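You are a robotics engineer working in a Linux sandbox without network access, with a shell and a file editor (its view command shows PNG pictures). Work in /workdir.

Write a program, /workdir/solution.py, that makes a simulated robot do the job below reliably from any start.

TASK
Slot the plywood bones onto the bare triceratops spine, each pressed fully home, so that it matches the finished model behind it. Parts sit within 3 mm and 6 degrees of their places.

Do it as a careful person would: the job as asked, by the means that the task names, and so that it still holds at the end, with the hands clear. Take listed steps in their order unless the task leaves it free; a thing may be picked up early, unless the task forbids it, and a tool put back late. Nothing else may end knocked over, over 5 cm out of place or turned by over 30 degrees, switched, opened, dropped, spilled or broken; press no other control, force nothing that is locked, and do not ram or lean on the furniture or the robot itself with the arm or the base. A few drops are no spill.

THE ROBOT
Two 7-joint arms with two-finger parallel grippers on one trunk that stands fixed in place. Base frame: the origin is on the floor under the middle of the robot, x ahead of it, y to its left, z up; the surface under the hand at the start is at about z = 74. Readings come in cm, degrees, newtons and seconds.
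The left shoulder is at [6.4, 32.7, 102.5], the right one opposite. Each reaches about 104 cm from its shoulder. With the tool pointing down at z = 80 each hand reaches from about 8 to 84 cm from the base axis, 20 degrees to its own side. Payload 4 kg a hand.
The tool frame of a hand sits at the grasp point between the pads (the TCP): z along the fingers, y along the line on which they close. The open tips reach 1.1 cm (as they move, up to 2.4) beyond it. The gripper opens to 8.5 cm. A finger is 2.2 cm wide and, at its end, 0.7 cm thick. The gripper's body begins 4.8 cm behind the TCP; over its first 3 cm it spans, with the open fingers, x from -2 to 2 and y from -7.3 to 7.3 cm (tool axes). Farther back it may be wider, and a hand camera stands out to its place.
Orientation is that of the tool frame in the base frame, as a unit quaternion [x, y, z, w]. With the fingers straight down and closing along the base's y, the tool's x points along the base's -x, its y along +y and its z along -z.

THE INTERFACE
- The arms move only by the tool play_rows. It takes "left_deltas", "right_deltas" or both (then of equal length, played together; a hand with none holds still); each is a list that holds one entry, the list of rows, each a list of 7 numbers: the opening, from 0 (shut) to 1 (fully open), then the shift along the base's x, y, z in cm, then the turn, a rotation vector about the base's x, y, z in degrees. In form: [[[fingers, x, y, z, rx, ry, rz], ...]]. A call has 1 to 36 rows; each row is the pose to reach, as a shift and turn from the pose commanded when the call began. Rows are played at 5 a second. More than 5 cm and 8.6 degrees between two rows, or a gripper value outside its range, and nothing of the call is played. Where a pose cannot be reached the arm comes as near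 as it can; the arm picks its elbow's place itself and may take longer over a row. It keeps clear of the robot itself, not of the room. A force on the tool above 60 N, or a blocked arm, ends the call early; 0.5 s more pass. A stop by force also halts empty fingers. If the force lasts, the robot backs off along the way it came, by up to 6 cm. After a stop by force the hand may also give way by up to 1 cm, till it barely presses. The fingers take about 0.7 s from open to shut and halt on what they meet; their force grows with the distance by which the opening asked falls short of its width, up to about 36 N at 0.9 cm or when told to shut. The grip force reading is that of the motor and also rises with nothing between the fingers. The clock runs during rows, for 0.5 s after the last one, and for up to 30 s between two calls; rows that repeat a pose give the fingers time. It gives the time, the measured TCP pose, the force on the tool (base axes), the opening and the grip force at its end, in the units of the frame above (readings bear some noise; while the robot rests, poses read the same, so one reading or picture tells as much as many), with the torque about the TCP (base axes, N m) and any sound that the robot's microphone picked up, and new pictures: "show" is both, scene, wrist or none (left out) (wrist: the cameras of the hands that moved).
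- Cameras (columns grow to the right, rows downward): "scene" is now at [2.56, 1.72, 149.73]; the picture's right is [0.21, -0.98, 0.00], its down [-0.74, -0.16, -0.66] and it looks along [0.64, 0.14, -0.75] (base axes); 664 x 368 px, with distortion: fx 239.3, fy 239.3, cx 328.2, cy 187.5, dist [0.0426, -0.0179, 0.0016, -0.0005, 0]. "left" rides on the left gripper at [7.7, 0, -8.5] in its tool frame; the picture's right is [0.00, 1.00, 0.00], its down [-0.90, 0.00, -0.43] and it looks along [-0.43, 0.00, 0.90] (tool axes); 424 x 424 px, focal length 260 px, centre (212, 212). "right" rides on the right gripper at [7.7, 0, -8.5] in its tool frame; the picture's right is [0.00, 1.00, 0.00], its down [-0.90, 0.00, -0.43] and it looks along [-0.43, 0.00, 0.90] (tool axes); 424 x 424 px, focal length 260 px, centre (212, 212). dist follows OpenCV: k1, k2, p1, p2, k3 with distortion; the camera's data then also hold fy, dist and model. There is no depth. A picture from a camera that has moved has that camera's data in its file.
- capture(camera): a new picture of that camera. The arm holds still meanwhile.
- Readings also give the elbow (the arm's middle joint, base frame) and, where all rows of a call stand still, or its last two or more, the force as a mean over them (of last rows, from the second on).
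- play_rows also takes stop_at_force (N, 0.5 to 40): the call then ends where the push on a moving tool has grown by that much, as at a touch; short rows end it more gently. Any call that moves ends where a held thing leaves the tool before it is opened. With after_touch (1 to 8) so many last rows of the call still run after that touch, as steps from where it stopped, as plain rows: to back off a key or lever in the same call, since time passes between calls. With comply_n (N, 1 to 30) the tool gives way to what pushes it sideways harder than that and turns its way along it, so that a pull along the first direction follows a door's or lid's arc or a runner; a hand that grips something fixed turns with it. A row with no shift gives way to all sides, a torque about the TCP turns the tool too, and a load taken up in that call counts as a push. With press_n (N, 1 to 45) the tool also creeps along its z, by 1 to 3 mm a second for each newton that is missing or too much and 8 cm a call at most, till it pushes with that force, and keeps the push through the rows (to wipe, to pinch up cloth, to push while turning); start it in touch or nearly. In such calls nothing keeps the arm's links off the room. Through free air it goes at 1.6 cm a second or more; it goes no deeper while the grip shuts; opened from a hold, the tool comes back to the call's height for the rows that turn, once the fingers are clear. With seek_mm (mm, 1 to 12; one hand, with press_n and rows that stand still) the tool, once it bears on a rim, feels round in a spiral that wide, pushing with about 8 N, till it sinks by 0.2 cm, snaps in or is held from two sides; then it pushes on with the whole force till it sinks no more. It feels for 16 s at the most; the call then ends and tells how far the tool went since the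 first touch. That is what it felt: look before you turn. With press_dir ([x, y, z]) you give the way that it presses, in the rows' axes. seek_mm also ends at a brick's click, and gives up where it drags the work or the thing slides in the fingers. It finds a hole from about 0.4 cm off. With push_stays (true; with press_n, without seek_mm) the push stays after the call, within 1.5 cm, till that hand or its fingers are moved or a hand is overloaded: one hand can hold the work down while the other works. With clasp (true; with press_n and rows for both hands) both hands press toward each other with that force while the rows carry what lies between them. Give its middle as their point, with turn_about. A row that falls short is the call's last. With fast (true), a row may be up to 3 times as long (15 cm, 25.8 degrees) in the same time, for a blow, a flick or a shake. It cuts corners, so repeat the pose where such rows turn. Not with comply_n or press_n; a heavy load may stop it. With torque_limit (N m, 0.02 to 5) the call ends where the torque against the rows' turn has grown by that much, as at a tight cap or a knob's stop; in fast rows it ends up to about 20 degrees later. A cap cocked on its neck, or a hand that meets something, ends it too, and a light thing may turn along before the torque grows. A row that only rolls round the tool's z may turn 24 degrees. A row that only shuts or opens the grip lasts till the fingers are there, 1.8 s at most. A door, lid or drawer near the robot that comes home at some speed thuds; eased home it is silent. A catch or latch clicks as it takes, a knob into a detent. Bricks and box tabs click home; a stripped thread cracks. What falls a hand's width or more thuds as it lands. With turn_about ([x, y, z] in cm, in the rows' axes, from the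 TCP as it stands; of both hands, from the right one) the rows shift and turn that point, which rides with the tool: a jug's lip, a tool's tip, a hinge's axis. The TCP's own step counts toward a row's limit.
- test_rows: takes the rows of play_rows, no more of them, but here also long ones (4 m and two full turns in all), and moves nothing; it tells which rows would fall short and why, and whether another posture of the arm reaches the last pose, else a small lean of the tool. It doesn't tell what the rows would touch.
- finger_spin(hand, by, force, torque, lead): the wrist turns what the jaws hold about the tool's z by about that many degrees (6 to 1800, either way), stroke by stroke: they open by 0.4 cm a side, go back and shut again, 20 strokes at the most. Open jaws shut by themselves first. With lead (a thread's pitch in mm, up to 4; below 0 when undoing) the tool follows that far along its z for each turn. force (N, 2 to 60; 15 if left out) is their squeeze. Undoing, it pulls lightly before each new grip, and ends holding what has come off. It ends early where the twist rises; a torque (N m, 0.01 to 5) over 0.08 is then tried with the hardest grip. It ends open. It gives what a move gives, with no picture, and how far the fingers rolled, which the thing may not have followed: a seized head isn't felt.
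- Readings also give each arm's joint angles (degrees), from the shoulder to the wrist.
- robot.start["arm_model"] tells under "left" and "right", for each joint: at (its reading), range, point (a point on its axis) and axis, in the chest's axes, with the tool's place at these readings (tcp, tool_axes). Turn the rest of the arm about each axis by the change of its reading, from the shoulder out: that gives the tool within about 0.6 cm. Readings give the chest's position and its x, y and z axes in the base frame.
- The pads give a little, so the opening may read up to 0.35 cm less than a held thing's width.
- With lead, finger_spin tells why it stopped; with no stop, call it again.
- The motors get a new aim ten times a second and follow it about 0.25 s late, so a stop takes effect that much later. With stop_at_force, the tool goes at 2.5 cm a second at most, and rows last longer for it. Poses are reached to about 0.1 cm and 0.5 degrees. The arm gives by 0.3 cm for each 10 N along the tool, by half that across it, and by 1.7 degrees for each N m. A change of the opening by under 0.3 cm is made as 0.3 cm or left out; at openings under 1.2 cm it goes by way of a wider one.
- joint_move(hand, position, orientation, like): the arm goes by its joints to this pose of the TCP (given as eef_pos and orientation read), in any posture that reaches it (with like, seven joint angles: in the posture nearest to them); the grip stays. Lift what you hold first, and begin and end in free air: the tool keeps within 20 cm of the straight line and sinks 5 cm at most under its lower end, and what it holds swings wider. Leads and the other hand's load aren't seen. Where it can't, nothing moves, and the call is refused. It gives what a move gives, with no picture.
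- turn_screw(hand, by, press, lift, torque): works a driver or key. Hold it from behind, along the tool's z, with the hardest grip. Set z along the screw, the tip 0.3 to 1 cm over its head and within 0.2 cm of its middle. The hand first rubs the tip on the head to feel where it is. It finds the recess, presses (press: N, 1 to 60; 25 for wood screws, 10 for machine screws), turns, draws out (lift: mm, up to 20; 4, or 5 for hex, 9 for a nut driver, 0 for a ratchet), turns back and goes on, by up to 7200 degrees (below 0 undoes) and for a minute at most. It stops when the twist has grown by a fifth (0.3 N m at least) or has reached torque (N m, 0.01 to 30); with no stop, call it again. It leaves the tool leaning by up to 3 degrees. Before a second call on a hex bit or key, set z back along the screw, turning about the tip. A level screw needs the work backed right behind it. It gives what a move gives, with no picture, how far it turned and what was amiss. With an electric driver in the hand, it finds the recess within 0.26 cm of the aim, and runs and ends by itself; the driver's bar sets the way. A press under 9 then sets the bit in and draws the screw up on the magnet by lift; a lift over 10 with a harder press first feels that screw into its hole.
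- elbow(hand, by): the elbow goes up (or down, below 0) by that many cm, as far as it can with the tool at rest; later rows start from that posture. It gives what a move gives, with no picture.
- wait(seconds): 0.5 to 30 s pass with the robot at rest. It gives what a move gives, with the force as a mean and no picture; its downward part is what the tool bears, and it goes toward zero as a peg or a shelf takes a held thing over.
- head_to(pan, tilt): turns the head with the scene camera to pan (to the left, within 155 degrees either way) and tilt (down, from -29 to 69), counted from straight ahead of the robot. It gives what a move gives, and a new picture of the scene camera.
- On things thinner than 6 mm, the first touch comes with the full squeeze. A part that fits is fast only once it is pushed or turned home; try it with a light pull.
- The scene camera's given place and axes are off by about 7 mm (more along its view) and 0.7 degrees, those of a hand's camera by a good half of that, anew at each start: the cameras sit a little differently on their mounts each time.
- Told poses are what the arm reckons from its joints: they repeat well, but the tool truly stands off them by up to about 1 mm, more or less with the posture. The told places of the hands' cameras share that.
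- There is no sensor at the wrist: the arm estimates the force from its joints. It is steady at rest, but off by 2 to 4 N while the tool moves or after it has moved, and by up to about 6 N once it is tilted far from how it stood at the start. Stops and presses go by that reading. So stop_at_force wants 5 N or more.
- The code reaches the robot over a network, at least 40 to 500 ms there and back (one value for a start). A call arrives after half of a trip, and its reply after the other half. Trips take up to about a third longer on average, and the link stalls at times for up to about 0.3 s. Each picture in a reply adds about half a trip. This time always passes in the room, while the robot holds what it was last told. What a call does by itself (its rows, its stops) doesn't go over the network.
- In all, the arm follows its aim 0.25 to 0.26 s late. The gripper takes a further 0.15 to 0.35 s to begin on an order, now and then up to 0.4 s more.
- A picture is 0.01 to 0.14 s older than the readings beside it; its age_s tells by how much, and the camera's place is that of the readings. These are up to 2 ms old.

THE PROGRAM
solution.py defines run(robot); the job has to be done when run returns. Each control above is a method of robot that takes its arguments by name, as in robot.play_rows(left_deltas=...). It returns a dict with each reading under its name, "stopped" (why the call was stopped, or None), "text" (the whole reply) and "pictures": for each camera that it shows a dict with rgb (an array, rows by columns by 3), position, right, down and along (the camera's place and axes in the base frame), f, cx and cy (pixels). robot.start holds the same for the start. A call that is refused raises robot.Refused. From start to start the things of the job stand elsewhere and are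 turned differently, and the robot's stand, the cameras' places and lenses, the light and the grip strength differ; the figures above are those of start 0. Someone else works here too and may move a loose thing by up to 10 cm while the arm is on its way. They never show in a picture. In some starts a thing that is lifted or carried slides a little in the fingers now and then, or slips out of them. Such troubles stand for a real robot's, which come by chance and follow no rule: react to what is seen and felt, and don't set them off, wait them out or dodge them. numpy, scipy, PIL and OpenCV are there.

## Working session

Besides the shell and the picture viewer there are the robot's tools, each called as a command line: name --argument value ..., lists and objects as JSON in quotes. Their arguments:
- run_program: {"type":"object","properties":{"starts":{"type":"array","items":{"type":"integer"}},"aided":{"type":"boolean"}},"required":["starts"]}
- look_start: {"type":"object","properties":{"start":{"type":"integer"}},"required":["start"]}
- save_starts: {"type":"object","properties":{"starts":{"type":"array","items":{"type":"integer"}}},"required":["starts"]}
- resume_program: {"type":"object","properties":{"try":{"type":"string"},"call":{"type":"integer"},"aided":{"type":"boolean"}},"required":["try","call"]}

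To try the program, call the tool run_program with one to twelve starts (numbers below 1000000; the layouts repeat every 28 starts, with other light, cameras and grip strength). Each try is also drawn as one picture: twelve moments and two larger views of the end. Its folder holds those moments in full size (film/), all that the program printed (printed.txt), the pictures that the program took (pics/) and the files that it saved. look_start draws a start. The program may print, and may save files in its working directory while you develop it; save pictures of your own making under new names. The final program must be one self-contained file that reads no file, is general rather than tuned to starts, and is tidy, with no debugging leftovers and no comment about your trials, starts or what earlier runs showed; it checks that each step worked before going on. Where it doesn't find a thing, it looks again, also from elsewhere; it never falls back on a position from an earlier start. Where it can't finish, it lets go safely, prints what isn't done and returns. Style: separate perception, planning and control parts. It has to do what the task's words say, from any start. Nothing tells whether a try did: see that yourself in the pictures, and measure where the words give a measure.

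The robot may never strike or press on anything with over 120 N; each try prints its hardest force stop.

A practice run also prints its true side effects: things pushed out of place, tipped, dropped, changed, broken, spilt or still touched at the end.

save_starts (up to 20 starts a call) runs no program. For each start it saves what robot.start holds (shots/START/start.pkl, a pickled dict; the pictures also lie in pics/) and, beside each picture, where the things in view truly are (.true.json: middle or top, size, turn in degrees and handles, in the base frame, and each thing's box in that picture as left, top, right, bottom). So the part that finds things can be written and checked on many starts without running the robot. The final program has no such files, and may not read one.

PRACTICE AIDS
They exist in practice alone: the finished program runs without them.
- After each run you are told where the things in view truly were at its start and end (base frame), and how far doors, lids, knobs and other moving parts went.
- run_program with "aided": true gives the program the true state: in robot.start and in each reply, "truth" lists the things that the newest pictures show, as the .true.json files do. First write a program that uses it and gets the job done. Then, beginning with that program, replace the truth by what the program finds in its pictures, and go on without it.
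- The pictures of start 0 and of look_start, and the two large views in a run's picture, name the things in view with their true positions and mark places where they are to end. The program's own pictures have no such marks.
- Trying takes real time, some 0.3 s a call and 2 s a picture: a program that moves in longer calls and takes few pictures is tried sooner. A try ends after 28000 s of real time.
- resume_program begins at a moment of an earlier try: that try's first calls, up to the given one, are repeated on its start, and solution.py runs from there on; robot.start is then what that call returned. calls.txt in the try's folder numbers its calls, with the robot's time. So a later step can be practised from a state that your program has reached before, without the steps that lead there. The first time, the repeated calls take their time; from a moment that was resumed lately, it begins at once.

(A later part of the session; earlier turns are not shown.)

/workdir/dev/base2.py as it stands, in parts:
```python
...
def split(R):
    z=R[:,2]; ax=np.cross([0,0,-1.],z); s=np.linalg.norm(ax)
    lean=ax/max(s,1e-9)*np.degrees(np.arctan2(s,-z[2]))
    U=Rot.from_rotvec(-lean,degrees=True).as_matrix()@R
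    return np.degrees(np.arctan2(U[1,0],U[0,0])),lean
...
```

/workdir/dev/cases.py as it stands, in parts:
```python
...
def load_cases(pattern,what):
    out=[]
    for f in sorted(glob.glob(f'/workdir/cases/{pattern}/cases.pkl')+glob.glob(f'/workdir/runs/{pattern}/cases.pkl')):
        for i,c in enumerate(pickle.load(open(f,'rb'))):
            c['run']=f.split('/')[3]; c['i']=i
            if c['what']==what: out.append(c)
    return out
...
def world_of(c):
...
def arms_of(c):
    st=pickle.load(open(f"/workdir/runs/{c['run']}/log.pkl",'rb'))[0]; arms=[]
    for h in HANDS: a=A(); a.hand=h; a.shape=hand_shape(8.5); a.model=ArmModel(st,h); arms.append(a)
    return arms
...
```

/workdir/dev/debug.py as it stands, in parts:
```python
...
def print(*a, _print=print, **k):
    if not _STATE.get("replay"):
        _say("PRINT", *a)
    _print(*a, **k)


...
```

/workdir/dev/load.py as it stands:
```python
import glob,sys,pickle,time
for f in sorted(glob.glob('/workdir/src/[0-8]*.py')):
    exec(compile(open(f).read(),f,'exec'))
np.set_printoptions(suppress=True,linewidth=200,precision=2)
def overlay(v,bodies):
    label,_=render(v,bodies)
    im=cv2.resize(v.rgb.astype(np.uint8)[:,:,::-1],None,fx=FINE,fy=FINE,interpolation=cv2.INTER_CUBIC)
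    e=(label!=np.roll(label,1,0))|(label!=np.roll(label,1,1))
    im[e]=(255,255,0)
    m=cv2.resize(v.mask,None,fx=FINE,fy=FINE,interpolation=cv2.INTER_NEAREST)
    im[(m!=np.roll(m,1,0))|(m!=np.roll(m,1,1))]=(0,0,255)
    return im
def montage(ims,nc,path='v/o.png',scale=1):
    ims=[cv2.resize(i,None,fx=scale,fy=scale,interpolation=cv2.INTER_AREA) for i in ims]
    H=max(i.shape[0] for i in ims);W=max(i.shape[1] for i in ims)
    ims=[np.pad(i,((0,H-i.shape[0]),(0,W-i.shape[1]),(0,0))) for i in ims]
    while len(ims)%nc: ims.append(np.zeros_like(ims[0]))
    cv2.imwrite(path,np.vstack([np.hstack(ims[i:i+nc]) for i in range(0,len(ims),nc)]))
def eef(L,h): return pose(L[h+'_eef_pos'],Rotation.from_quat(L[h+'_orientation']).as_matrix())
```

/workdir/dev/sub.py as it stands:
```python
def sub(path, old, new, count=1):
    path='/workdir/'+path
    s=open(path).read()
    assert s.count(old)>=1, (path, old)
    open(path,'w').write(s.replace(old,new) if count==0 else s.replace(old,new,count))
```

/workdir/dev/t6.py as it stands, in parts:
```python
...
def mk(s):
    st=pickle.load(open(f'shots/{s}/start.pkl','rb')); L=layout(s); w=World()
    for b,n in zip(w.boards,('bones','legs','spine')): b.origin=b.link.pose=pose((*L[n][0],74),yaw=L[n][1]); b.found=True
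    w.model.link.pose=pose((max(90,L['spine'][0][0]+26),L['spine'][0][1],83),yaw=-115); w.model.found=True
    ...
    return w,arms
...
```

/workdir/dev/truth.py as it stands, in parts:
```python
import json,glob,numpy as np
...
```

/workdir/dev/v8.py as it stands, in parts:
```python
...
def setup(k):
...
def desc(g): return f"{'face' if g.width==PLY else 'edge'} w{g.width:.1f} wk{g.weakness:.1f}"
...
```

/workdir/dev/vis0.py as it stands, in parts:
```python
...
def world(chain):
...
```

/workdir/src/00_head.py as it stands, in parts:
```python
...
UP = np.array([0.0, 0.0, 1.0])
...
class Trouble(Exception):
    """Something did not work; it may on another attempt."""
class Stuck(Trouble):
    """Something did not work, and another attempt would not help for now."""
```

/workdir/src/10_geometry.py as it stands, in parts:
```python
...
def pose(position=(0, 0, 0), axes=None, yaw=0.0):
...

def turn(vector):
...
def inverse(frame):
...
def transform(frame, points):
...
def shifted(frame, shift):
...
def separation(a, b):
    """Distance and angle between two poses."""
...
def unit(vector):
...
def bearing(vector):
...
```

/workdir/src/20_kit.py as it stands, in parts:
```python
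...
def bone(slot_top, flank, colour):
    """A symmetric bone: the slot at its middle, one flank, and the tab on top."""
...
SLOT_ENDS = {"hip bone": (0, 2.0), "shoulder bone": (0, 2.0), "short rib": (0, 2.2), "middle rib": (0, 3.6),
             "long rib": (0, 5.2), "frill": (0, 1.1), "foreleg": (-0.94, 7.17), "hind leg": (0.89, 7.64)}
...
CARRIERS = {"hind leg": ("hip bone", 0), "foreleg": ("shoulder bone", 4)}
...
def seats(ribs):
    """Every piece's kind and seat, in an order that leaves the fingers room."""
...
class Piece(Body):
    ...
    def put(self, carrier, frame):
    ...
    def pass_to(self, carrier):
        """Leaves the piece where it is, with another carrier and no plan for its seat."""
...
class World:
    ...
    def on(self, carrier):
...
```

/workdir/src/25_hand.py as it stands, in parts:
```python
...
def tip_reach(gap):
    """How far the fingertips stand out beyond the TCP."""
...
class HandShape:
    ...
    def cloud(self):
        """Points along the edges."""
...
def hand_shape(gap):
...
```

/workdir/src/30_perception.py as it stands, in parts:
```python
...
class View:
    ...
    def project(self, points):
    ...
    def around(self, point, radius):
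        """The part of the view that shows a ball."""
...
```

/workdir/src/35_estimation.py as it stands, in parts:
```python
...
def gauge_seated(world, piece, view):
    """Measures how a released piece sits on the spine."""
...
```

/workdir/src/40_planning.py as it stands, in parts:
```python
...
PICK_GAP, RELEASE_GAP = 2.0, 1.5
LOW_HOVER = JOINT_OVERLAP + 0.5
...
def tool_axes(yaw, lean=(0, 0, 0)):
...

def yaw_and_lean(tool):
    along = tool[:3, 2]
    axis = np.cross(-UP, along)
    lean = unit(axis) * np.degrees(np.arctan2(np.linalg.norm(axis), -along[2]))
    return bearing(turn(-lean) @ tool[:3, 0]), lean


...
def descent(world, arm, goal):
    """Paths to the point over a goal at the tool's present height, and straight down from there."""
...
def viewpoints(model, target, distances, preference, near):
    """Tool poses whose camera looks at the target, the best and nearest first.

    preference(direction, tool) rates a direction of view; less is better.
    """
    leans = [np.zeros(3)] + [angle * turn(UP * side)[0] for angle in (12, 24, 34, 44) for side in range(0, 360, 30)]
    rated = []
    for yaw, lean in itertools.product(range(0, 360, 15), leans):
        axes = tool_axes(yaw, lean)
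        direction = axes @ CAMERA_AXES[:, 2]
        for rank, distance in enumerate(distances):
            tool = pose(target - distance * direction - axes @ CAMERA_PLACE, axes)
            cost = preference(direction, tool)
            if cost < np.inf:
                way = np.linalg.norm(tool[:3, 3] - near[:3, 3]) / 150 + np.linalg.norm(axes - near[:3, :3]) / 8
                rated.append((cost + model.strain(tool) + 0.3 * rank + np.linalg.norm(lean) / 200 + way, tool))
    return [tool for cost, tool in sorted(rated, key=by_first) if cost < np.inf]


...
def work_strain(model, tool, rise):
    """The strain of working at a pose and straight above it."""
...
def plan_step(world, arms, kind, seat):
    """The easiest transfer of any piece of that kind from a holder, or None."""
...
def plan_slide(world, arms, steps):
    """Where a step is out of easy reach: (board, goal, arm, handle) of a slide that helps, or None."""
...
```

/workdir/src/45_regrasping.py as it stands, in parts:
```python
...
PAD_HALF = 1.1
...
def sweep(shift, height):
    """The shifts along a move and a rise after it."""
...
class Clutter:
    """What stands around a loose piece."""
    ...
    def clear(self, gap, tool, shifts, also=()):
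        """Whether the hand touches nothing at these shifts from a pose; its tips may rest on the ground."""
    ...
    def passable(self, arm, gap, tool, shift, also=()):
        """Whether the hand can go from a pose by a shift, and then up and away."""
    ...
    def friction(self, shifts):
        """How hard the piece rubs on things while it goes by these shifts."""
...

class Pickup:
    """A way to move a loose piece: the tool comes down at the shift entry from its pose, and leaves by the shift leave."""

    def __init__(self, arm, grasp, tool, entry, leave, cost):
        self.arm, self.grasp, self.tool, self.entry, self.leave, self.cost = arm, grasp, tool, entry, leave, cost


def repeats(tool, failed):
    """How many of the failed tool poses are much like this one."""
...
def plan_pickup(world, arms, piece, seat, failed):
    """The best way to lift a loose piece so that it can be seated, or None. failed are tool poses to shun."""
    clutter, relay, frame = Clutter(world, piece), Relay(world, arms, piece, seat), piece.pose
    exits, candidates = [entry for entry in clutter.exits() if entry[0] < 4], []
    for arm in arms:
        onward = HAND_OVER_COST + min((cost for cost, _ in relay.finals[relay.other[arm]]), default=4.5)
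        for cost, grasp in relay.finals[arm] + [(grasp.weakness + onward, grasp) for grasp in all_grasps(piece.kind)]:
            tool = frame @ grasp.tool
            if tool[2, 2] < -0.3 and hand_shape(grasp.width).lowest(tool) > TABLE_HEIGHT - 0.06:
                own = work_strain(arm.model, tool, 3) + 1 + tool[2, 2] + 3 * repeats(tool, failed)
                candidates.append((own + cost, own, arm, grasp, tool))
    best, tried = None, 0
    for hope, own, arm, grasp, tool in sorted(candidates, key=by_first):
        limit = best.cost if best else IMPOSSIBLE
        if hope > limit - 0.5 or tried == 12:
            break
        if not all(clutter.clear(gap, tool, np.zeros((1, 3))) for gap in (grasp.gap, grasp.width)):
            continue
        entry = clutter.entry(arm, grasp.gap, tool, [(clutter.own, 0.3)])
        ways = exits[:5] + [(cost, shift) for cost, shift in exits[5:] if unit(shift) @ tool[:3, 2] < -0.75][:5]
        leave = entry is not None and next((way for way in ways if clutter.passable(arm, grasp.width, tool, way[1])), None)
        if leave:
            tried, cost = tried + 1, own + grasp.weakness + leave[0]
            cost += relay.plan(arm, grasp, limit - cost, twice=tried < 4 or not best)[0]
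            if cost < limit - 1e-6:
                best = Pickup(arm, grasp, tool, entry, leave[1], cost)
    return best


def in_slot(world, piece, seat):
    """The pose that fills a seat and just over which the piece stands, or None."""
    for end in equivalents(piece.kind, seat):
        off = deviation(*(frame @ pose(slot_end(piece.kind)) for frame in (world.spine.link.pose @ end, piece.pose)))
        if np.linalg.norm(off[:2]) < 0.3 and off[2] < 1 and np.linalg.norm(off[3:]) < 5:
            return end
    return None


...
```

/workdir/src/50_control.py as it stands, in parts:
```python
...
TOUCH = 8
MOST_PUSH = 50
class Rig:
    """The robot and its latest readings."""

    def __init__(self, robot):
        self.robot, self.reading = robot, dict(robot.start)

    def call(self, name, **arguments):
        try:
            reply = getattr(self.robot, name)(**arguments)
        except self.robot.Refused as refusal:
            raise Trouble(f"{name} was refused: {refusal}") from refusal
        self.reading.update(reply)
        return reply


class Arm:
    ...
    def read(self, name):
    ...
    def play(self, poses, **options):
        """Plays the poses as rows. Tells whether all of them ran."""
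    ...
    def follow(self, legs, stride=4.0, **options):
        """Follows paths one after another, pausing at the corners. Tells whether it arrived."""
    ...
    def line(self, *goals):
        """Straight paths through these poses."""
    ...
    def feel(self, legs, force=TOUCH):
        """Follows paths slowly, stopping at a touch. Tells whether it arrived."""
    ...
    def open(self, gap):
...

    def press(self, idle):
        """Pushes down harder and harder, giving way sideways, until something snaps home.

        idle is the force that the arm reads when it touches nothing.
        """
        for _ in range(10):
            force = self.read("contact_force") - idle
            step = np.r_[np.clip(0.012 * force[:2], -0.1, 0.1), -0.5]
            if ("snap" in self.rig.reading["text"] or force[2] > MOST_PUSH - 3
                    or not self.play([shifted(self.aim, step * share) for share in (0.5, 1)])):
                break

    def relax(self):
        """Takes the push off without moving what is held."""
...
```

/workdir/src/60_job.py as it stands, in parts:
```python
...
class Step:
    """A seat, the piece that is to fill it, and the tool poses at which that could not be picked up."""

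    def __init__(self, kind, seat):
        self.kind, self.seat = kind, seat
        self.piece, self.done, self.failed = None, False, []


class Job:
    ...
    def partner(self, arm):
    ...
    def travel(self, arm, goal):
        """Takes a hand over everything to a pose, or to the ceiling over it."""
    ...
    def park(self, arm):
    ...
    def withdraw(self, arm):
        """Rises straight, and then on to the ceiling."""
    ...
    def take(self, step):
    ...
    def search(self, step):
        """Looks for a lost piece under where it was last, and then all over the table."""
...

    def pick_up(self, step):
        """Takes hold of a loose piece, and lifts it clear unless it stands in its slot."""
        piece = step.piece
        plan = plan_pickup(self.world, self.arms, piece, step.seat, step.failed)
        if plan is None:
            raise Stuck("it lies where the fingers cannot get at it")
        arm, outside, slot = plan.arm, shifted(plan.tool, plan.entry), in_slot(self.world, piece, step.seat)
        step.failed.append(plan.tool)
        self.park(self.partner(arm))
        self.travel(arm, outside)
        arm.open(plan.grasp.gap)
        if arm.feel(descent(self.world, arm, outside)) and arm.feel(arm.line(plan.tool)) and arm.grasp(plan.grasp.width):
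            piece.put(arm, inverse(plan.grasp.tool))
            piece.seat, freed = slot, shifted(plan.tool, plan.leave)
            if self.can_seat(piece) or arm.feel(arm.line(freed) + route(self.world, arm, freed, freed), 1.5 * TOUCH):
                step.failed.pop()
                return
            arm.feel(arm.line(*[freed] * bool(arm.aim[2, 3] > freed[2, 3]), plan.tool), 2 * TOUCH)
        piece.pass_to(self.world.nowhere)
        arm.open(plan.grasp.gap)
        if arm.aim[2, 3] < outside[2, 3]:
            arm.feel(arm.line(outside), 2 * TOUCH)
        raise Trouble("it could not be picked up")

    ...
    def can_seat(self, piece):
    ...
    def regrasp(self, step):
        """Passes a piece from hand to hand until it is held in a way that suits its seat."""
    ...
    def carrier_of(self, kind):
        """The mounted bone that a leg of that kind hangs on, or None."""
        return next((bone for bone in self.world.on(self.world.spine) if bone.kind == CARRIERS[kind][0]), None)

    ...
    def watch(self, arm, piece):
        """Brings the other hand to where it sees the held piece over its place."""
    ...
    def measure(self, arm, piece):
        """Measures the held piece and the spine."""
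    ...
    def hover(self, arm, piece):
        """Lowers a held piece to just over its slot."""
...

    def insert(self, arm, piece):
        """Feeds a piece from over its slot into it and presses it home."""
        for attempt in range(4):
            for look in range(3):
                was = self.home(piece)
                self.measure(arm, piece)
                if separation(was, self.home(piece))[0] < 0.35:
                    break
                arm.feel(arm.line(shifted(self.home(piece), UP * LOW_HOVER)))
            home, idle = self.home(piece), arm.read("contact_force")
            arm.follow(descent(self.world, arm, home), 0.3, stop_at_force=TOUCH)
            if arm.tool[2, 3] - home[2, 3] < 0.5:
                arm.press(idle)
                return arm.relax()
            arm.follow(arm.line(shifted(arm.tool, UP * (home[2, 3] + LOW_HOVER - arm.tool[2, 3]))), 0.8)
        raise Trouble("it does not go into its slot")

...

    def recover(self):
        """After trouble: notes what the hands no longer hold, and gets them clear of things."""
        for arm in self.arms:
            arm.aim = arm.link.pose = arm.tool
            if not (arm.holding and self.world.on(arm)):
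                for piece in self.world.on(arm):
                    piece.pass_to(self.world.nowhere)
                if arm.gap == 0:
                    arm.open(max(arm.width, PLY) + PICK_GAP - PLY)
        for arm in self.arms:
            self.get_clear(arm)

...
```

```bash
cd /workdir && export OMP_NUM_THREADS=1 OPENBLAS_NUM_THREADS=1 && rm -rf src_ctx5 && cp -r src src_ctx5 && python3 - <<'E'
exec(open('dev/sub.py').read())
# ---- control
sub('src/50_control.py','''    """The robot and its latest readings."""

    def __init__(self, robot):
        self.robot, self.reading = robot, dict(robot.start)
''','''    """The robot, its latest readings, and whether a snap has been heard since that was last cleared."""

    def __init__(self, robot):
        self.robot, self.reading, self.snapped = robot, dict(robot.start), False
''')
sub('src/50_control.py','''        self.reading.update(reply)
''','''        self.reading.update(reply)
        self.snapped = self.snapped or "snap" in reply["text"]
''')
sub('src/50_control.py','''    def press(self, idle):
        """Pushes down harder and harder, giving way sideways, until something snaps home.

        idle is the force that the arm reads when it touches nothing.
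        """
        for _ in range(10):
            force = self.read("contact_force") - idle
            step = np.r_[np.clip(0.012 * force[:2], -0.1, 0.1), -0.5]
            if ("snap" in self.rig.reading["text"] or force[2] > MOST_PUSH - 3
                    or not self.play([shifted(self.aim, step * share) for share in (0.5, 1)])):
                break
''','''    def press(self, home):
        """Goes down to a pose and pushes harder and harder there, giving way sideways, until something snaps.

        Tells whether it got near that pose.
        """
        idle = self.read("contact_force")
        self.follow(self.line(shifted(home, UP * (self.aim[2, 3] - home[2, 3])), home), 0.3, stop_at_force=TOUCH)
        if self.tool[2, 3] > home[2, 3] + 0.5:
            return False
        for _ in range(10):
            force = self.read("contact_force") - idle
            step = np.r_[np.clip(0.012 * force[:2], -0.1, 0.1), -0.5]
            if (self.rig.snapped or force[2] > MOST_PUSH - 3 or self.tool[2, 3] < home[2, 3] - 0.5
                    or not self.play([shifted(self.aim, step * share) for share in (0.5, 1)])):
                break
        self.relax()
        return True
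''')
# ---- planning
sub('src/40_planning.py','''def yaw_and_lean(tool):''','''def leaning_axes(angles, yaw_step):
    """(angle, axes) of the tool at all yaws, pointing down or leaning by these angles to any side."""
    leans = [np.zeros(3)] + [angle * turn(UP * side)[0] for angle in angles for side in range(0, 360, 30)]
    return [(np.linalg.norm(lean), tool_axes(yaw, lean)) for yaw in range(0, 360, yaw_step) for lean in leans]


def yaw_and_lean(tool):''')
sub('src/40_planning.py','''    leans = [np.zeros(3)] + [angle * turn(UP * side)[0] for angle in (12, 24, 34, 44) for side in range(0, 360, 30)]
    rated = []
    for yaw, lean in itertools.product(range(0, 360, 15), leans):
        axes = tool_axes(yaw, lean)
        direction''','''    rated = []
    for lean, axes in leaning_axes((12, 24, 34, 44), 15):
        direction''')
sub('src/40_planning.py','''np.linalg.norm(lean) / 200 + way''','''lean / 200 + way''')
sub('src/45_regrasping.py','''def in_slot(world, piece, seat):''','''def plan_touch(clutter, arms, options, shift):
    """Of the options (cost, tool) to set the shut fingers on a piece, the easiest from which they can go by a shift."""
    rated = [(cost + max(work_strain(arm.model, end, 2) for end in (tool, shifted(tool, shift))), arm, tool)
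             for cost, tool in options for arm in arms]
    for cost, arm, tool in sorted((entry for entry in rated if entry[0] < np.inf), key=by_first):
        over, end = shifted(tool, UP), shifted(tool, UP + shift)
        if all(clutter.clear(0, tool, shifts) for shifts in (shift[None] * 0, sweep(shift, 0)[::2])):
            entry = clutter.entry(arm, 0, over, [(clutter.own, 0.3)])
            if entry is not None and clutter.passable(arm, 0, end, entry):
                return Approach(arm, None, tool, entry, shift, cost)
    return None


def plan_push(world, arm, piece):
    """A way to press on a piece that stands in its slot, straight over the slot, or None."""
    x = SLOT_ENDS[piece.kind][0]
    top = transform(piece.pose, (x, 0, piece.plate.border[np.abs(piece.plate.border[:, 0] - x) < 0.3, 1].max()))
    options = [((lean / 20) ** 2, pose(top - tip_reach(0) * axes[:, 2], axes)) for lean, axes in leaning_axes((10, 20, 30, 40), 30)]
    return plan_touch(Clutter(world, piece), [arm], options, np.zeros(3))


def plan_drag(world, arms, piece, failed):
    """A way to draw a loose piece into the open with a fingertip on it, or None. failed are tool poses to shun."""
    clutter = Clutter(world, piece)
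    own, things = clutter.own, cKDTree(np.vstack([clutter.plywood, piece.middle + (50, 0, 0)])[:, :2])
    shifts = [length * turn(UP * side)[:, 0] for side in range(0, 360, 20) for length in (2.5, 4, 6)]
    ways = sorted(((clutter.friction(sweep(shift, 0)) - things.query((own + shift)[:, :2])[0].clip(0, 5).mean(), shift)
                   for shift in shifts), key=by_first)
    near = cKDTree(own[:, :2]).query_ball_point(own[:, :2], 0.7)
    tops = np.array([own[others][own[others, 2] > point[2] - 0.25].mean(0)
                     for point, others in zip(own, near) if own[others, 2].max() < point[2] + 0.15])
    corners = np.array([(x, y, tip_reach(0)) for x in (-PAD_HALF, PAD_HALF) for y in (-0.7, 0.7)])
    for _, shift in ways[:8]:
        lead, spots = tops @ unit(shift), []
        for spot in tops[np.argsort(-lead)]:
            spots += [spot] * all(np.linalg.norm(spot - old) > 1.5 for old in spots)
        options = []
        for (lean, axes), spot in itertools.product(leaning_axes((20, 40, 55), 45), spots[:5]):
            tips = corners @ axes.T
            tool = pose(spot - np.average(tips, 0, np.exp(-5 * tips[:, 2])), axes)
            options.append(((lean / 50) ** 2 + (lead.max() - spot @ unit(shift)) / 2 + 3 * repeats(tool, failed), tool))
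        plan = plan_touch(clutter, arms, options, shift)
        if plan:
            return plan
    return None


def in_slot(world, piece, seat):''')
sub('src/45_regrasping.py','''class Pickup:
    """A way to move a loose piece: the tool comes down at the shift entry from its pose, and leaves by the shift leave."""''','''class Approach:
    """A way to get at a piece: the tool comes down at the shift entry from its pose, and leaves by the shift leave."""''')
sub('src/45_regrasping.py','''best = Pickup(''','''best = Approach(''')
# ---- job
sub('src/60_job.py','''    """A seat, the piece that is to fill it, and the tool poses at which that could not be picked up."""

    def __init__(self, kind, seat):
        self.kind, self.seat = kind, seat
        self.piece, self.done, self.failed = None, False, []
''','''    """A seat, the piece that is to fill it, and the tool poses that have been tried on that while it lay loose."""

    def __init__(self, kind, seat):
        self.kind, self.seat = kind, seat
        self.piece, self.failed = None, []
        self.snapped = self.done = False
''')
sub('src/60_job.py','''    def pick_up(self, step):
        """Takes hold of a loose piece, and lifts it clear unless it stands in its slot."""
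        piece = step.piece
        plan = plan_pickup(self.world, self.arms, piece, step.seat, step.failed)
        if plan is None:
            raise Stuck("it lies where the fingers cannot get at it")
''','''    def poise(self, plan):
        """Brings the shut fingers to just over a piece. Tells whether they got there."""
        arm, over = plan.arm, shifted(plan.tool, UP)
        self.travel(arm, shifted(over, plan.entry))
        arm.open(0)
        return arm.feel(descent(self.world, arm, shifted(over, plan.entry))) and arm.feel(arm.line(over))

    def draw_out(self, step):
        """Slides a loose piece into the open under a fingertip."""
        piece = step.piece
        plan = plan_drag(self.world, self.arms, piece, step.failed)
        if plan is None:
            raise Stuck("it lies where the fingers cannot get at it")
        arm = plan.arm
        step.failed.append(plan.tool)
        self.park(self.partner(arm))
        piece.pass_to(self.world.nowhere)
        if self.poise(plan):
            arm.feel(arm.line(shifted(plan.tool, -0.4 * UP)), 0.75 * TOUCH)
            pressed = shifted(arm.tool, -0.45 * UP)
            arm.feel(arm.line(pressed, shifted(pressed, plan.leave)), 2.5 * TOUCH)
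            piece.link.pose = shifted(piece.link.pose, (arm.tool - pressed)[:3, 3] * (1, 1, 0))
            arm.feel(arm.line(shifted(arm.tool, UP), shifted(arm.tool, UP + plan.entry)), 2 * TOUCH)

    def pick_up(self, step):
        """Takes hold of a loose piece, and lifts it clear unless it stands in its slot."""
        piece, step.snapped = step.piece, False
        plan = plan_pickup(self.world, self.arms, piece, step.seat, step.failed)
        if plan is None:
            self.draw_out(step)
            raise Trouble("it lay where it could not be gripped")
''')
old=open('src/60_job.py').read()
a=old.index('    def insert(self, arm, piece):'); b=old.index('    def recover(self):')
new='''    def press(self, step, arm, home):
        """Presses a piece down and notes whether it snaps. Tells whether it went into its slot."""
        self.rig.snapped = False
        try:
            return arm.press(home)
        finally:
            step.snapped = step.snapped or self.rig.snapped

    def insert(self, step):
        """Feeds a piece from over its slot into it and presses it home."""
        piece, arm = step.piece, step.piece.carrier
        for attempt in range(4):
            for look in range(3):
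                was = self.home(piece)
                self.measure(arm, piece)
                if separation(was, self.home(piece))[0] < 0.35:
                    break
                arm.feel(arm.line(shifted(self.home(piece), UP * LOW_HOVER)))
            home = self.home(piece)
            if self.press(step, arm, home) or step.snapped:
                return
            arm.follow(arm.line(shifted(arm.tool, UP * (home[2, 3] + LOW_HOVER - arm.tool[2, 3]))), 0.8)
        raise Trouble("it does not go into its slot")

    def sits_home(self, arm, piece, tolerance):
        """Takes a hand away from a piece. Tells whether the other hand's camera shows that in its seat."""
        self.withdraw(arm)
        seen = gauge_seated(self.world, piece, self.look(self.partner(arm)))
        return seen and np.all(np.array(separation(piece.link.pose, piece.seat)) < tolerance)

    def release(self, step):
        """Lets go of a piece in its slot, presses on its top unless it has snapped, and checks that it is home."""
        piece, arm = step.piece, step.piece.carrier
        arm.open(RELEASE_GAP)
        piece.put(self.world.spine, piece.seat)
        if not step.snapped and self.sits_home(arm, piece, (0.6, 7)):
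            plan = plan_push(self.world, arm, piece)
            if plan and self.poise(plan):
                self.press(step, arm, plan.tool)
        if not step.snapped:
            raise Trouble("it has not snapped home")
        if not self.sits_home(arm, piece, (0.2, 4)):
            raise Trouble("it is not seen to be home")

    # ---- the whole

    def advance(self, step):
        """Carries a step on from wherever its piece is."""
        if step.piece is None:
            self.take(step)
        piece = step.piece
        if piece.carrier in (self.world.nowhere, self.world.spine):
            piece.pass_to(self.world.nowhere)
            self.search(step)
        if piece.carrier is self.world.table:
            piece.seat = in_slot(self.world, piece, step.seat)
            if step.snapped and piece.seat is not None:
                step.done = True
                return piece.put(self.world.spine, piece.seat)
            self.pick_up(step)
        if not self.can_seat(piece):
            self.regrasp(step)
        if in_slot(self.world, piece, step.seat) is None:
            self.hover(piece.carrier, piece)
        else:
            self.watch(piece.carrier, piece)
        self.insert(step)
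        self.release(step)
        step.done = True

'''
open('src/60_job.py','w').write(old[:a]+new+old[b:])
sub('src/60_job.py','''        return next((bone for bone in self.world.on(self.world.spine) if bone.kind == CARRIERS[kind][0]), None)''',
'''        return next((step.piece for step in self.steps if step.done and step.kind == CARRIERS[kind][0]), None)''')
E
cat dev/v8.py; python3 dev/build.py
```

```text
exec(open('dev/v5.py').read().split("def one")[0])
class A: pass
def setup(k):
    r,w,views,p=scene(k); p.link.pose=KNOWN[k]; w.pieces=[q for q in w.pieces if q is p or q.carrier is not w.table]
    st=pickle.load(open(f"runs/{r['run']}/log.pkl",'rb'))[0]; arms=[]
    for h in HANDS: a=A(); a.shape=hand_shape(8.5); a.hand=h; a.model=ArmModel(st,h); arms.append(a)
    seat=[f for kk,f in seats(('middle rib','long rib','short rib')) if kk==p.kind and not any(np.allclose(q.link.pose[:3,3],f[:3,3],atol=1) for q in w.on(w.spine))][0]
    return r,w,views,p,arms,seat
def desc(g): return f"{'face' if g.width==PLY else 'edge'} w{g.width:.1f} wk{g.weakness:.1f}"
def one(k):
    cv2.setNumThreads(1)
    r,w,views,p,arms,seat=setup(k); t=time.time()
    P=plan_pickup(w,arms,p,seat,[]); out=f"{k:2d} {r['kind']:13s} {time.time()-t:3.0f}s "
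    im=np.zeros((250,250,3),np.uint8)
    v=views[min(1,len(views)-1)].around(transform(p.pose,p.plate.middle),10); im=overlay(v,[p])
    if P is None: return out+f"NONE exit {Clutter(w,p).exits()[0][0]:.1f}",cv2.resize(im,(250,250))
    out+=f"{P.arm.hand[0]} {P.cost:.1f} {desc(P.grasp)} lean {np.degrees(np.arccos(-P.tool[2,2])):.0f} in {np.linalg.norm(P.entry):.0f} out {P.leave.round(0)}"
    R=Relay(w,arms,p,seat); a,g=P.arm,P.grasp
    for i in range(3):
        c,n,f=R.plan(a,g)
        if n is None: out+=f" seat {c:.1f}"; break
        a,g=arms[1-arms.index(a)],n; out+=f" > {desc(g)}"
    for c in hand_shape(P.grasp.gap).corners[:2]:
        cv2.polylines(im,[cv2.convexHull(((v.project(transform(P.tool,c))+.5)*3).astype(np.int32))],True,(255,0,255),2)
    im=cv2.resize(im,(250,250),interpolation=cv2.INTER_AREA); cv2.putText(im,str(k),(5,20),0,.7,(0,255,255),2)
    return out,im
if __name__=='__main__':
    ks=list(map(int,sys.argv[1:])) or sorted(KNOWN); ims=[]
    with Pool(2) as Q:
        for o,im in Q.imap(one,ks): print(o,flush=True); ims.append(im)
    montage(ims[:30],6)
2780 lines
```

```bash
cd /workdir && export OMP_NUM_THREADS=1 OPENBLAS_NUM_THREADS=1 && python3 - <<'E'
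exec(open('dev/sub.py').read())
sub('src/45_regrasping.py','''(shift[None] * 0, sweep(shift, 0)[::2])''','''(np.zeros((1, 3)), sweep(shift, 0)[::2])''')
E
cat dev/t6.py; cat > dev/w7.py <<'E'
exec(open('dev/v8.py').read().split("def one")[0])
exec(open('dev/cases.py').read().split('\n',1)[1])
ims=[]
def show(name,w,arms,p,seat,views):
    t=time.time(); P=plan_drag(w,arms,p,[]); out=f"{name} {p.kind} {time.time()-t:.0f}s "
    if P is None: print(out,'NONE'); return
    print(out,P.arm.hand,round(P.cost,1),'dir',P.tool[:3,2],'entry',P.entry,'shift',P.leave,flush=True)
    for v in views[:4]:
        v=v.around(p.middle,10); im=overlay(v,[p])
        for c in hand_shape(0).corners[:4]:
            for s,col in ((0,(255,0,255)),(1,(0,255,0))):
                cv2.polylines(im,[cv2.convexHull(((v.project(transform(shifted(P.tool,s*P.leave),c))+.5)*3).astype(np.int32))],True,col,1)
        ims.append(cv2.resize(im,(300,300),interpolation=cv2.INTER_AREA))
    p.link.pose=shifted(p.link.pose,P.leave); Q=plan_pickup(w,arms,p,seat,[]); print('   after:',Q and (Q.cost,desc(Q.grasp)))
for k in (18,19,43):
    r,w,views,p,arms,seat=setup(k); show(k,w,arms,p,seat,views)
c=load_cases('011_start41','pickup')[0]; w,p,_=world_of(c); s=load_cases('011_start41','stray')[0]
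show('41',w,arms_of(c),p,c['seat'],world_of(s)[2])
montage(ims,4)
E
python3 dev/w7.py
```

```text
exec(open('dev/load.py').read())
from truth import layout
class A: pass
def mk(s):
    st=pickle.load(open(f'shots/{s}/start.pkl','rb')); L=layout(s); w=World()
    for b,n in zip(w.boards,('bones','legs','spine')): b.origin=b.link.pose=pose((*L[n][0],74),yaw=L[n][1]); b.found=True
    w.model.link.pose=pose((max(90,L['spine'][0][0]+26),L['spine'][0][1],83),yaw=-115); w.model.found=True
    w.table_top=np.array([(30,-52),(110,-52),(110,55),(30,55)],np.float32); arms=[]
    for h in HANDS: a=A(); a.shape=hand_shape(8.5); a.hand=h; a.model=ArmModel(st,h); arms.append(a)
    return w,arms
def table(w,arms,steps):
    before=[(p,p.carrier,p.link.pose) for p in w.pieces]; out=[]
    for kind,seat in steps:
        T=plan_step(w,arms,kind,seat)
        if not T: out.append('  ---NONE--- '); next(p for p in w.pieces if p.kind==kind and p.carrier is not w.spine).put(w.spine,seat); continue
        out.append(f"{T.arm.hand[0]}{np.degrees(np.arccos(-T.grasp[2,2])):3.0f} {T.cost:3.1f} {pad_area(T.piece.plate,T.grasp):3.1f}|")
        T.piece.put(w.spine,T.seat)
    for p,c,f in before: p.put(c,f)
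    return ' '.join(out)
if __name__=='__main__':
  for s in (list(map(int,sys.argv[1:])) or range(28)):
    w,arms=mk(s); t=time.time(); steps=seats(['middle rib','long rib','short rib'])
    print(f'{s:2d}',table(w,arms,steps),round(time.time()-t,1))
    for i in range(3):
        t=time.time(); sl=plan_slide(w,arms,steps)
        if not sl: break
        b,g,a,h=sl; print('   slide',b.name,g[:2,3]-b.origin[:2,3],round(deviation(b.origin,g)[5]),a.hand,h[:3,3],round(np.degrees(np.arccos(-h[2,2]))),round(time.time()-t,1))
        b.link.pose=g; print('  ',table(w,arms,steps))Traceback (most recent call last):
  File "/workdir/dev/w7.py", line 1, in <module>
    exec(open('dev/v8.py').read().split("def one")[0])
    ~~~~^^^^^^^^^^^^^^^^^^^^^^^^^^^^^^^^^^^^^^^^^^^^^^
  File "<string>", line 1
    exec(open('dev/v5.py').read().split("
                                        ^
SyntaxError: unterminated string literal (detected at line 1)
```

View /workdir/v/o.png

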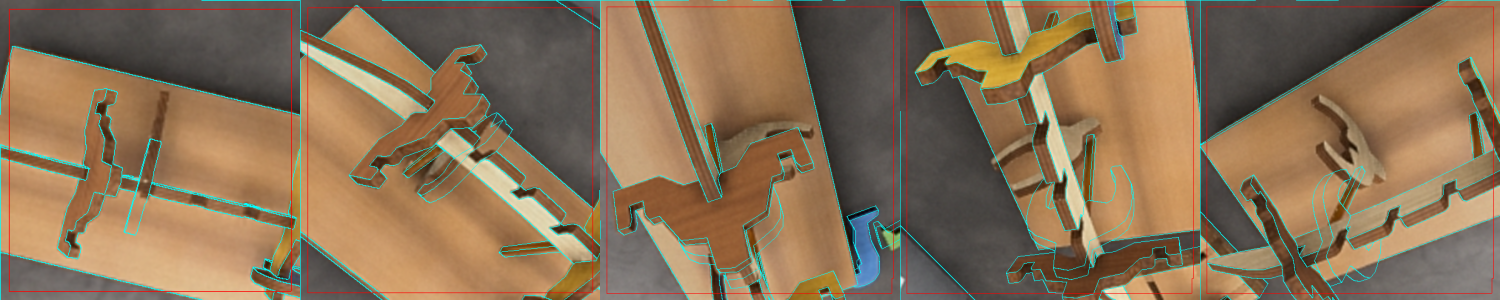

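```bash
cd /workdir && export OMP_NUM_THREADS=1 OPENBLAS_NUM_THREADS=1 && sed -i '1s/.*/exec(open("dev\/v8.py").read().split("\\ndef one")[0])/' dev/w7.py && python3 dev/w7.py
```

```text
18 long rib 29s  NONE
19 hind leg 9s  left 0.8 dir [ 0.56  0.32 -0.77] entry [-1.39 -0.8   1.92] shift [-2.35  0.86  0.  ]
   after: None
43 hip bone 1s  left 0.0 dir [ 0.  0. -1.] entry [-0.  -0.   2.5] shift [6. 0. 0.]
   after: (np.float64(3.5379088681684028), 'edge w7.2 wk0.3')
41 hind leg 1s  right 0.2 dir [ 0.17  0.3  -0.94] entry [-0.43 -0.74  2.35] shift [6. 0. 0.]
   after: (np.float64(5.558625262310787), 'face w0.6 wk0.0')
```

View /workdir/v/o.png

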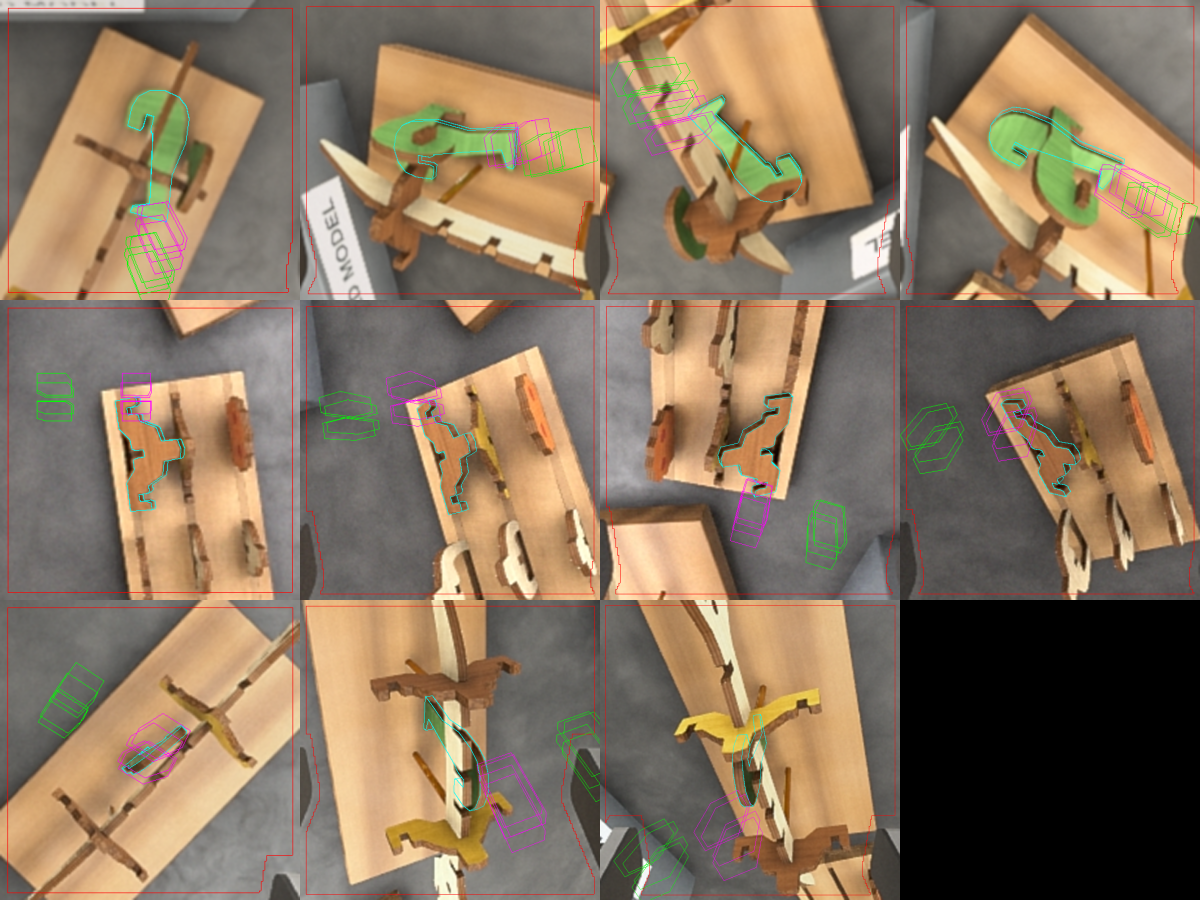

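```bash
cd /workdir && export OMP_NUM_THREADS=1 OPENBLAS_NUM_THREADS=1 && cat > dev/w8.py <<'E'
exec(open("dev/v8.py").read().split("\ndef one")[0])
ims=[]
for k in (18,19):
    r,w,views,piece,arms,seat=setup(k); clutter=Clutter(w,piece); S=inverse(w.spine.link.pose)
    own, things = clutter.own, cKDTree(np.vstack([clutter.plywood, piece.middle + (50, 0, 0)])[:, :2])
    shifts = [length * turn(UP * side)[:, 0] for side in range(0, 360, 20) for length in (2.5, 4, 6, 9)]
    ways = sorted(((clutter.friction(sweep(shift, 0)), things.query((own + shift)[:, :2])[0].clip(0, 5).mean(), shift) for shift in shifts), key=lambda e:e[0]-e[1])
    print(k,'in spine frame',transform(S,piece.middle),'spine',w.spine.link.pose[:3,3],bearing(w.spine.link.pose[:,0]),'now',things.query(own[:, :2])[0].clip(0, 5).mean())
    for f,o,s in ways[:14]: print('  ',round(f,1),round(o,1),S[:3,:3]@s)
    for v in views[:4]:
        v=v.around(piece.middle,10); ims.append(cv2.resize(overlay(v,[piece]),(300,300),interpolation=cv2.INTER_AREA))
montage(ims[:4],4)
E
python3 dev/w8.py
```

```text
18 in spine frame [0.86 1.84 3.02] spine [64.01 -1.   74.03] -103.5896664002005 now 1.3674782531793466
   1.1 4.7 [-7.24  5.34  0.01]
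   1.5 4.9 [-2.11  8.75  0.  ]
   0.8 4.0 [-4.83  3.56  0.01]
   1.8 5.0 [-4.98  7.5   0.01]
   1.5 4.7 [ 1.    8.94 -0.  ]
   0.5 3.6 [-8.63  2.54  0.01]
   1.4 4.5 [-1.41  5.83  0.  ]
   1.6 4.4 [ 4.    8.06 -0.  ]
   1.7 4.5 [-3.32  5.    0.  ]
   0.4 3.0 [-5.76  1.7   0.01]
   1.7 4.3 [-4.   -8.06  0.  ]
   0.6 3.2 [-3.22  2.37  0.  ]
   1.4 3.9 [ 0.67  5.96 -0.  ]
   0.3 2.5 [-3.84  1.13  0.  ]
19 in spine frame [-7.91  0.38  2.92] spine [ 59.05 -12.12  73.98] 155.20807008468796 now 0.9029598473127818
   2.3 4.2 [ 2.3 -8.7  0. ]
   2.3 4.0 [-0.82 -8.96 -0.  ]
   2.7 3.6 [ 5.14 -7.39  0.  ]
   2.1 2.9 [-0.54 -5.98 -0.  ]
   2.0 2.8 [-4.26 -4.23 -0.  ]
   0.3 1.0 [2.49 0.21 0.  ]
   2.4 3.0 [-2.56 -5.43 -0.  ]
   0.3 0.8 [-2.49 -0.21 -0.  ]
   0.4 0.9 [-3.99 -0.33 -0.  ]
   2.1 2.6 [ 1.53 -5.8   0.  ]
   1.5 1.8 [-2.84 -2.82 -0.  ]
   1.1 1.3 [-5.98 -0.5  -0.  ]
   2.0 2.1 [-0.36 -3.98 -0.  ]
   1.1 1.2 [-3.63 -1.68 -0.  ]
```

View /workdir/v/o.png

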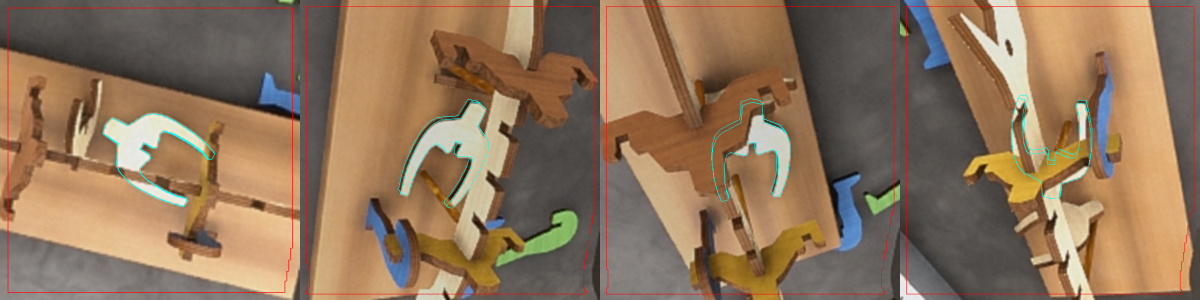

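```bash
cd /workdir && export OMP_NUM_THREADS=1 OPENBLAS_NUM_THREADS=1 && python3 - <<'E'
s=open('src/45_regrasping.py').read()
a=s.index('def plan_touch('); b=s.index('def in_slot(')
new='''def touches(clutter, arms, options):
    """Those of the options (cost, tool) in which the shut fingers fit, as (cost, arm, tool)."""
    for cost, tool in options:
        strains = {arm: work_strain(arm.model, tool, 2) for arm in arms}
        if min(strains.values()) < np.inf and clutter.clear(0, tool, np.zeros((1, 3))):
            yield from ((cost + strain, arm, tool) for arm, strain in strains.items() if strain < np.inf)


def plan_touch(clutter, rated, shift):
    """The cheapest of the touches to which the hand can come, and from which it can go by a shift; or None."""
    for cost, arm, tool in sorted(rated, key=by_first)[:150]:
        if clutter.clear(0, tool, sweep(shift, 0)[::2]):
            entry = clutter.entry(arm, 0, shifted(tool, UP), [(clutter.own, 0.3)])
            if entry is not None and clutter.passable(arm, 0, shifted(tool, UP + shift), entry):
                return Approach(arm, None, tool, entry, shift, cost)
    return None


def plan_push(world, arm, piece):
    """A way to press on a piece that stands in its slot, straight over the slot, or None."""
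    clutter, border, x = Clutter(world, piece), piece.plate.border, SLOT_ENDS[piece.kind][0]
    top = transform(piece.pose, (x, 0, border[np.abs(border[:, 0] - x) < 0.3, 1].max()))
    options = [((lean / 20) ** 2, pose(top - tip_reach(0) * axes[:, 2], axes)) for lean, axes in leaning_axes((10, 20, 30, 40), 30)]
    return plan_touch(clutter, touches(clutter, [arm], options), np.zeros(3))


def upper_spots(points):
    """A few places, well apart, on the upper side of a cloud."""
    spots = []
    for point, near in zip(points, cKDTree(points[:, :2]).query_ball_point(points[:, :2], 0.7)):
        spot = points[near][points[near, 2] > point[2] - 0.25].mean(0)
        if points[near, 2].max() < point[2] + 0.15 and all(np.linalg.norm(spot - old) > 1.6 for old in spots):
            spots.append(spot)
    return spots


def plan_drag(world, arms, piece, failed):
    """A way to draw a loose piece into the open with a fingertip on it, or None. failed are tool poses to shun."""
    clutter, options = Clutter(world, piece), []
    things = cKDTree(np.vstack([clutter.plywood, piece.middle + 50])[:, :2])
    corners = np.array([(x, y, tip_reach(0)) for x in (-PAD_HALF, PAD_HALF) for y in (-0.7, 0.7)])
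    for spot, (lean, axes) in itertools.product(upper_spots(clutter.own), leaning_axes((12, 30, 50), 20)):
        tips = corners @ axes.T
        tool = pose(spot - np.average(tips, 0, np.exp(-5 * tips[:, 2])), axes)
        options.append(((lean / 50) ** 2 + 3 * repeats(tool, failed), tool))
    rated = list(touches(clutter, arms, options))

    def hindrance(shift):
        return 0.4 * clutter.friction(sweep(shift, 0)) - things.query((clutter.own + shift)[:, :2])[0].clip(0, 4).mean()

    shifts = [length * turn(UP * side)[:, 0] for side in range(0, 360, 20) for length in (3, 5.5, 8)]
    for shift in sorted(shifts, key=hindrance)[:20]:
        leading = [(cost - transform(tool, UP * tip_reach(0)) @ unit(shift) / 2, arm, tool) for cost, arm, tool in rated]
        plan = plan_touch(clutter, leading, shift)
        if plan:
            return plan
    return None


'''
open('src/45_regrasping.py','w').write(s[:a]+new+s[b:])
E
python3 dev/w7.py; cat > dev/t10.py <<'E'
exec(open('dev/t6.py').read().split("if __name__")[0])
for s in (list(map(int,sys.argv[1:])) or range(0,28,2)):
    w,arms=mk(s); t=time.time(); steps=seats(['middle rib','long rib','short rib'])
    for i in range(3):
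        sl=plan_slide(w,arms,steps)
        if not sl: break
        sl[0].link.pose=sl[1]
    out=[]
    for kind,seat in steps:
        T=plan_step(w,arms,kind,seat); T.piece.put(w.spine,T.seat); P=plan_push(w,T.arm,T.piece)
        out.append(f"{np.degrees(np.arccos(-P.tool[2,2])):2.0f}/{P.cost:.1f}" if P else 'NONE')
    print(s,*out,round(time.time()-t),flush=True)
E
cd dev && cd .. && timeout 400 python3 dev/t10.py
```

```text
18 long rib 27s  right 25.8 dir [ 0.66 -0.38 -0.64] entry [-3.32  1.92  3.21] shift [-6.13  5.14  0.  ]
   after: (np.float64(3.8810047477637006), 'edge w6.2 wk1.6')
19 hind leg 29s  left 2.1 dir [ 0.   -0.5  -0.87] entry [-0.    1.25  2.17] shift [1.39 7.88 0.  ]
   after: (np.float64(3.9960022465968965), 'edge w4.8 wk0.4')
43 hip bone 9s  left -32.8 dir [ 0.21  0.   -0.98] entry [-0.52 -0.    2.45] shift [5.5 0.  0. ]
   after: (np.float64(3.5379088681684028), 'edge w7.2 wk0.3')
41 hind leg 2s  right -31.3 dir [ 0.18 -0.1  -0.98] entry [-0.45  0.26  2.45] shift [ 7.52 -2.74  0.  ]
   after: (np.float64(5.506379383738059), 'face w0.6 wk0.0')
0  0/0.2  0/0.0 20/1.0 10/0.2  0/0.0 10/0.2  0/0.0  0/0.0  0/0.0  0/0.0 36
2 10/0.2  0/0.0  0/0.0  0/0.2  0/0.0  0/0.0 10/0.2  0/0.0  0/0.0  0/0.0 10
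4  0/0.0  0/0.2  0/0.0  0/0.0  0/0.2  0/0.0 10/0.2 10/0.3  0/0.0 10/0.2 12
6  0/0.0  0/0.0 10/0.6 10/0.2  0/0.0  0/0.0  0/0.0  0/0.0  0/0.0  0/0.0 12
8  0/0.0  0/0.0  0/0.0  0/0.0  0/0.0  0/0.0  0/0.0  0/0.0  0/0.0  0/0.0 12
10 10/0.2 10/0.2 20/1.0 10/0.3  0/0.0  0/0.0 10/0.2 10/0.2 10/0.2 10/0.2 27
12  0/0.0  0/0.0 10/0.2 10/0.2  0/0.0  0/0.0  0/0.0  0/0.0  0/0.0  0/0.0 12
14  0/0.2 10/0.4 10/0.2  0/0.2 10/0.2  0/0.0 10/0.2 10/0.2 10/0.3 20/1.0 39
16  0/0.0  0/0.0  0/0.0  0/0.0  0/0.0  0/0.0  0/0.0 10/0.2 10/0.2  0/0.0 10
18 10/0.4 10/0.2  0/0.0  0/0.0  0/0.0  0/0.0 10/0.3 10/0.2 10/0.2  0/0.0 10
20  0/0.0 10/0.2 20/1.5 10/0.2  0/0.1  0/0.0  0/0.1  0/0.2 10/0.2 10/0.2 8
22  0/0.0  0/0.0 10/0.2 10/0.2  0/0.0  0/0.0  0/0.0  0/0.0  0/0.0  0/0.0 11
24 10/0.2  0/0.0  0/0.0  0/0.0  0/0.0  0/0.0  0/0.0  0/0.0  0/0.0  0/0.0 13
26 10/0.3  0/0.0 10/0.9 20/1.0  0/0.0  0/0.0 10/0.2 10/0.2  0/0.0  0/0.0 11
```

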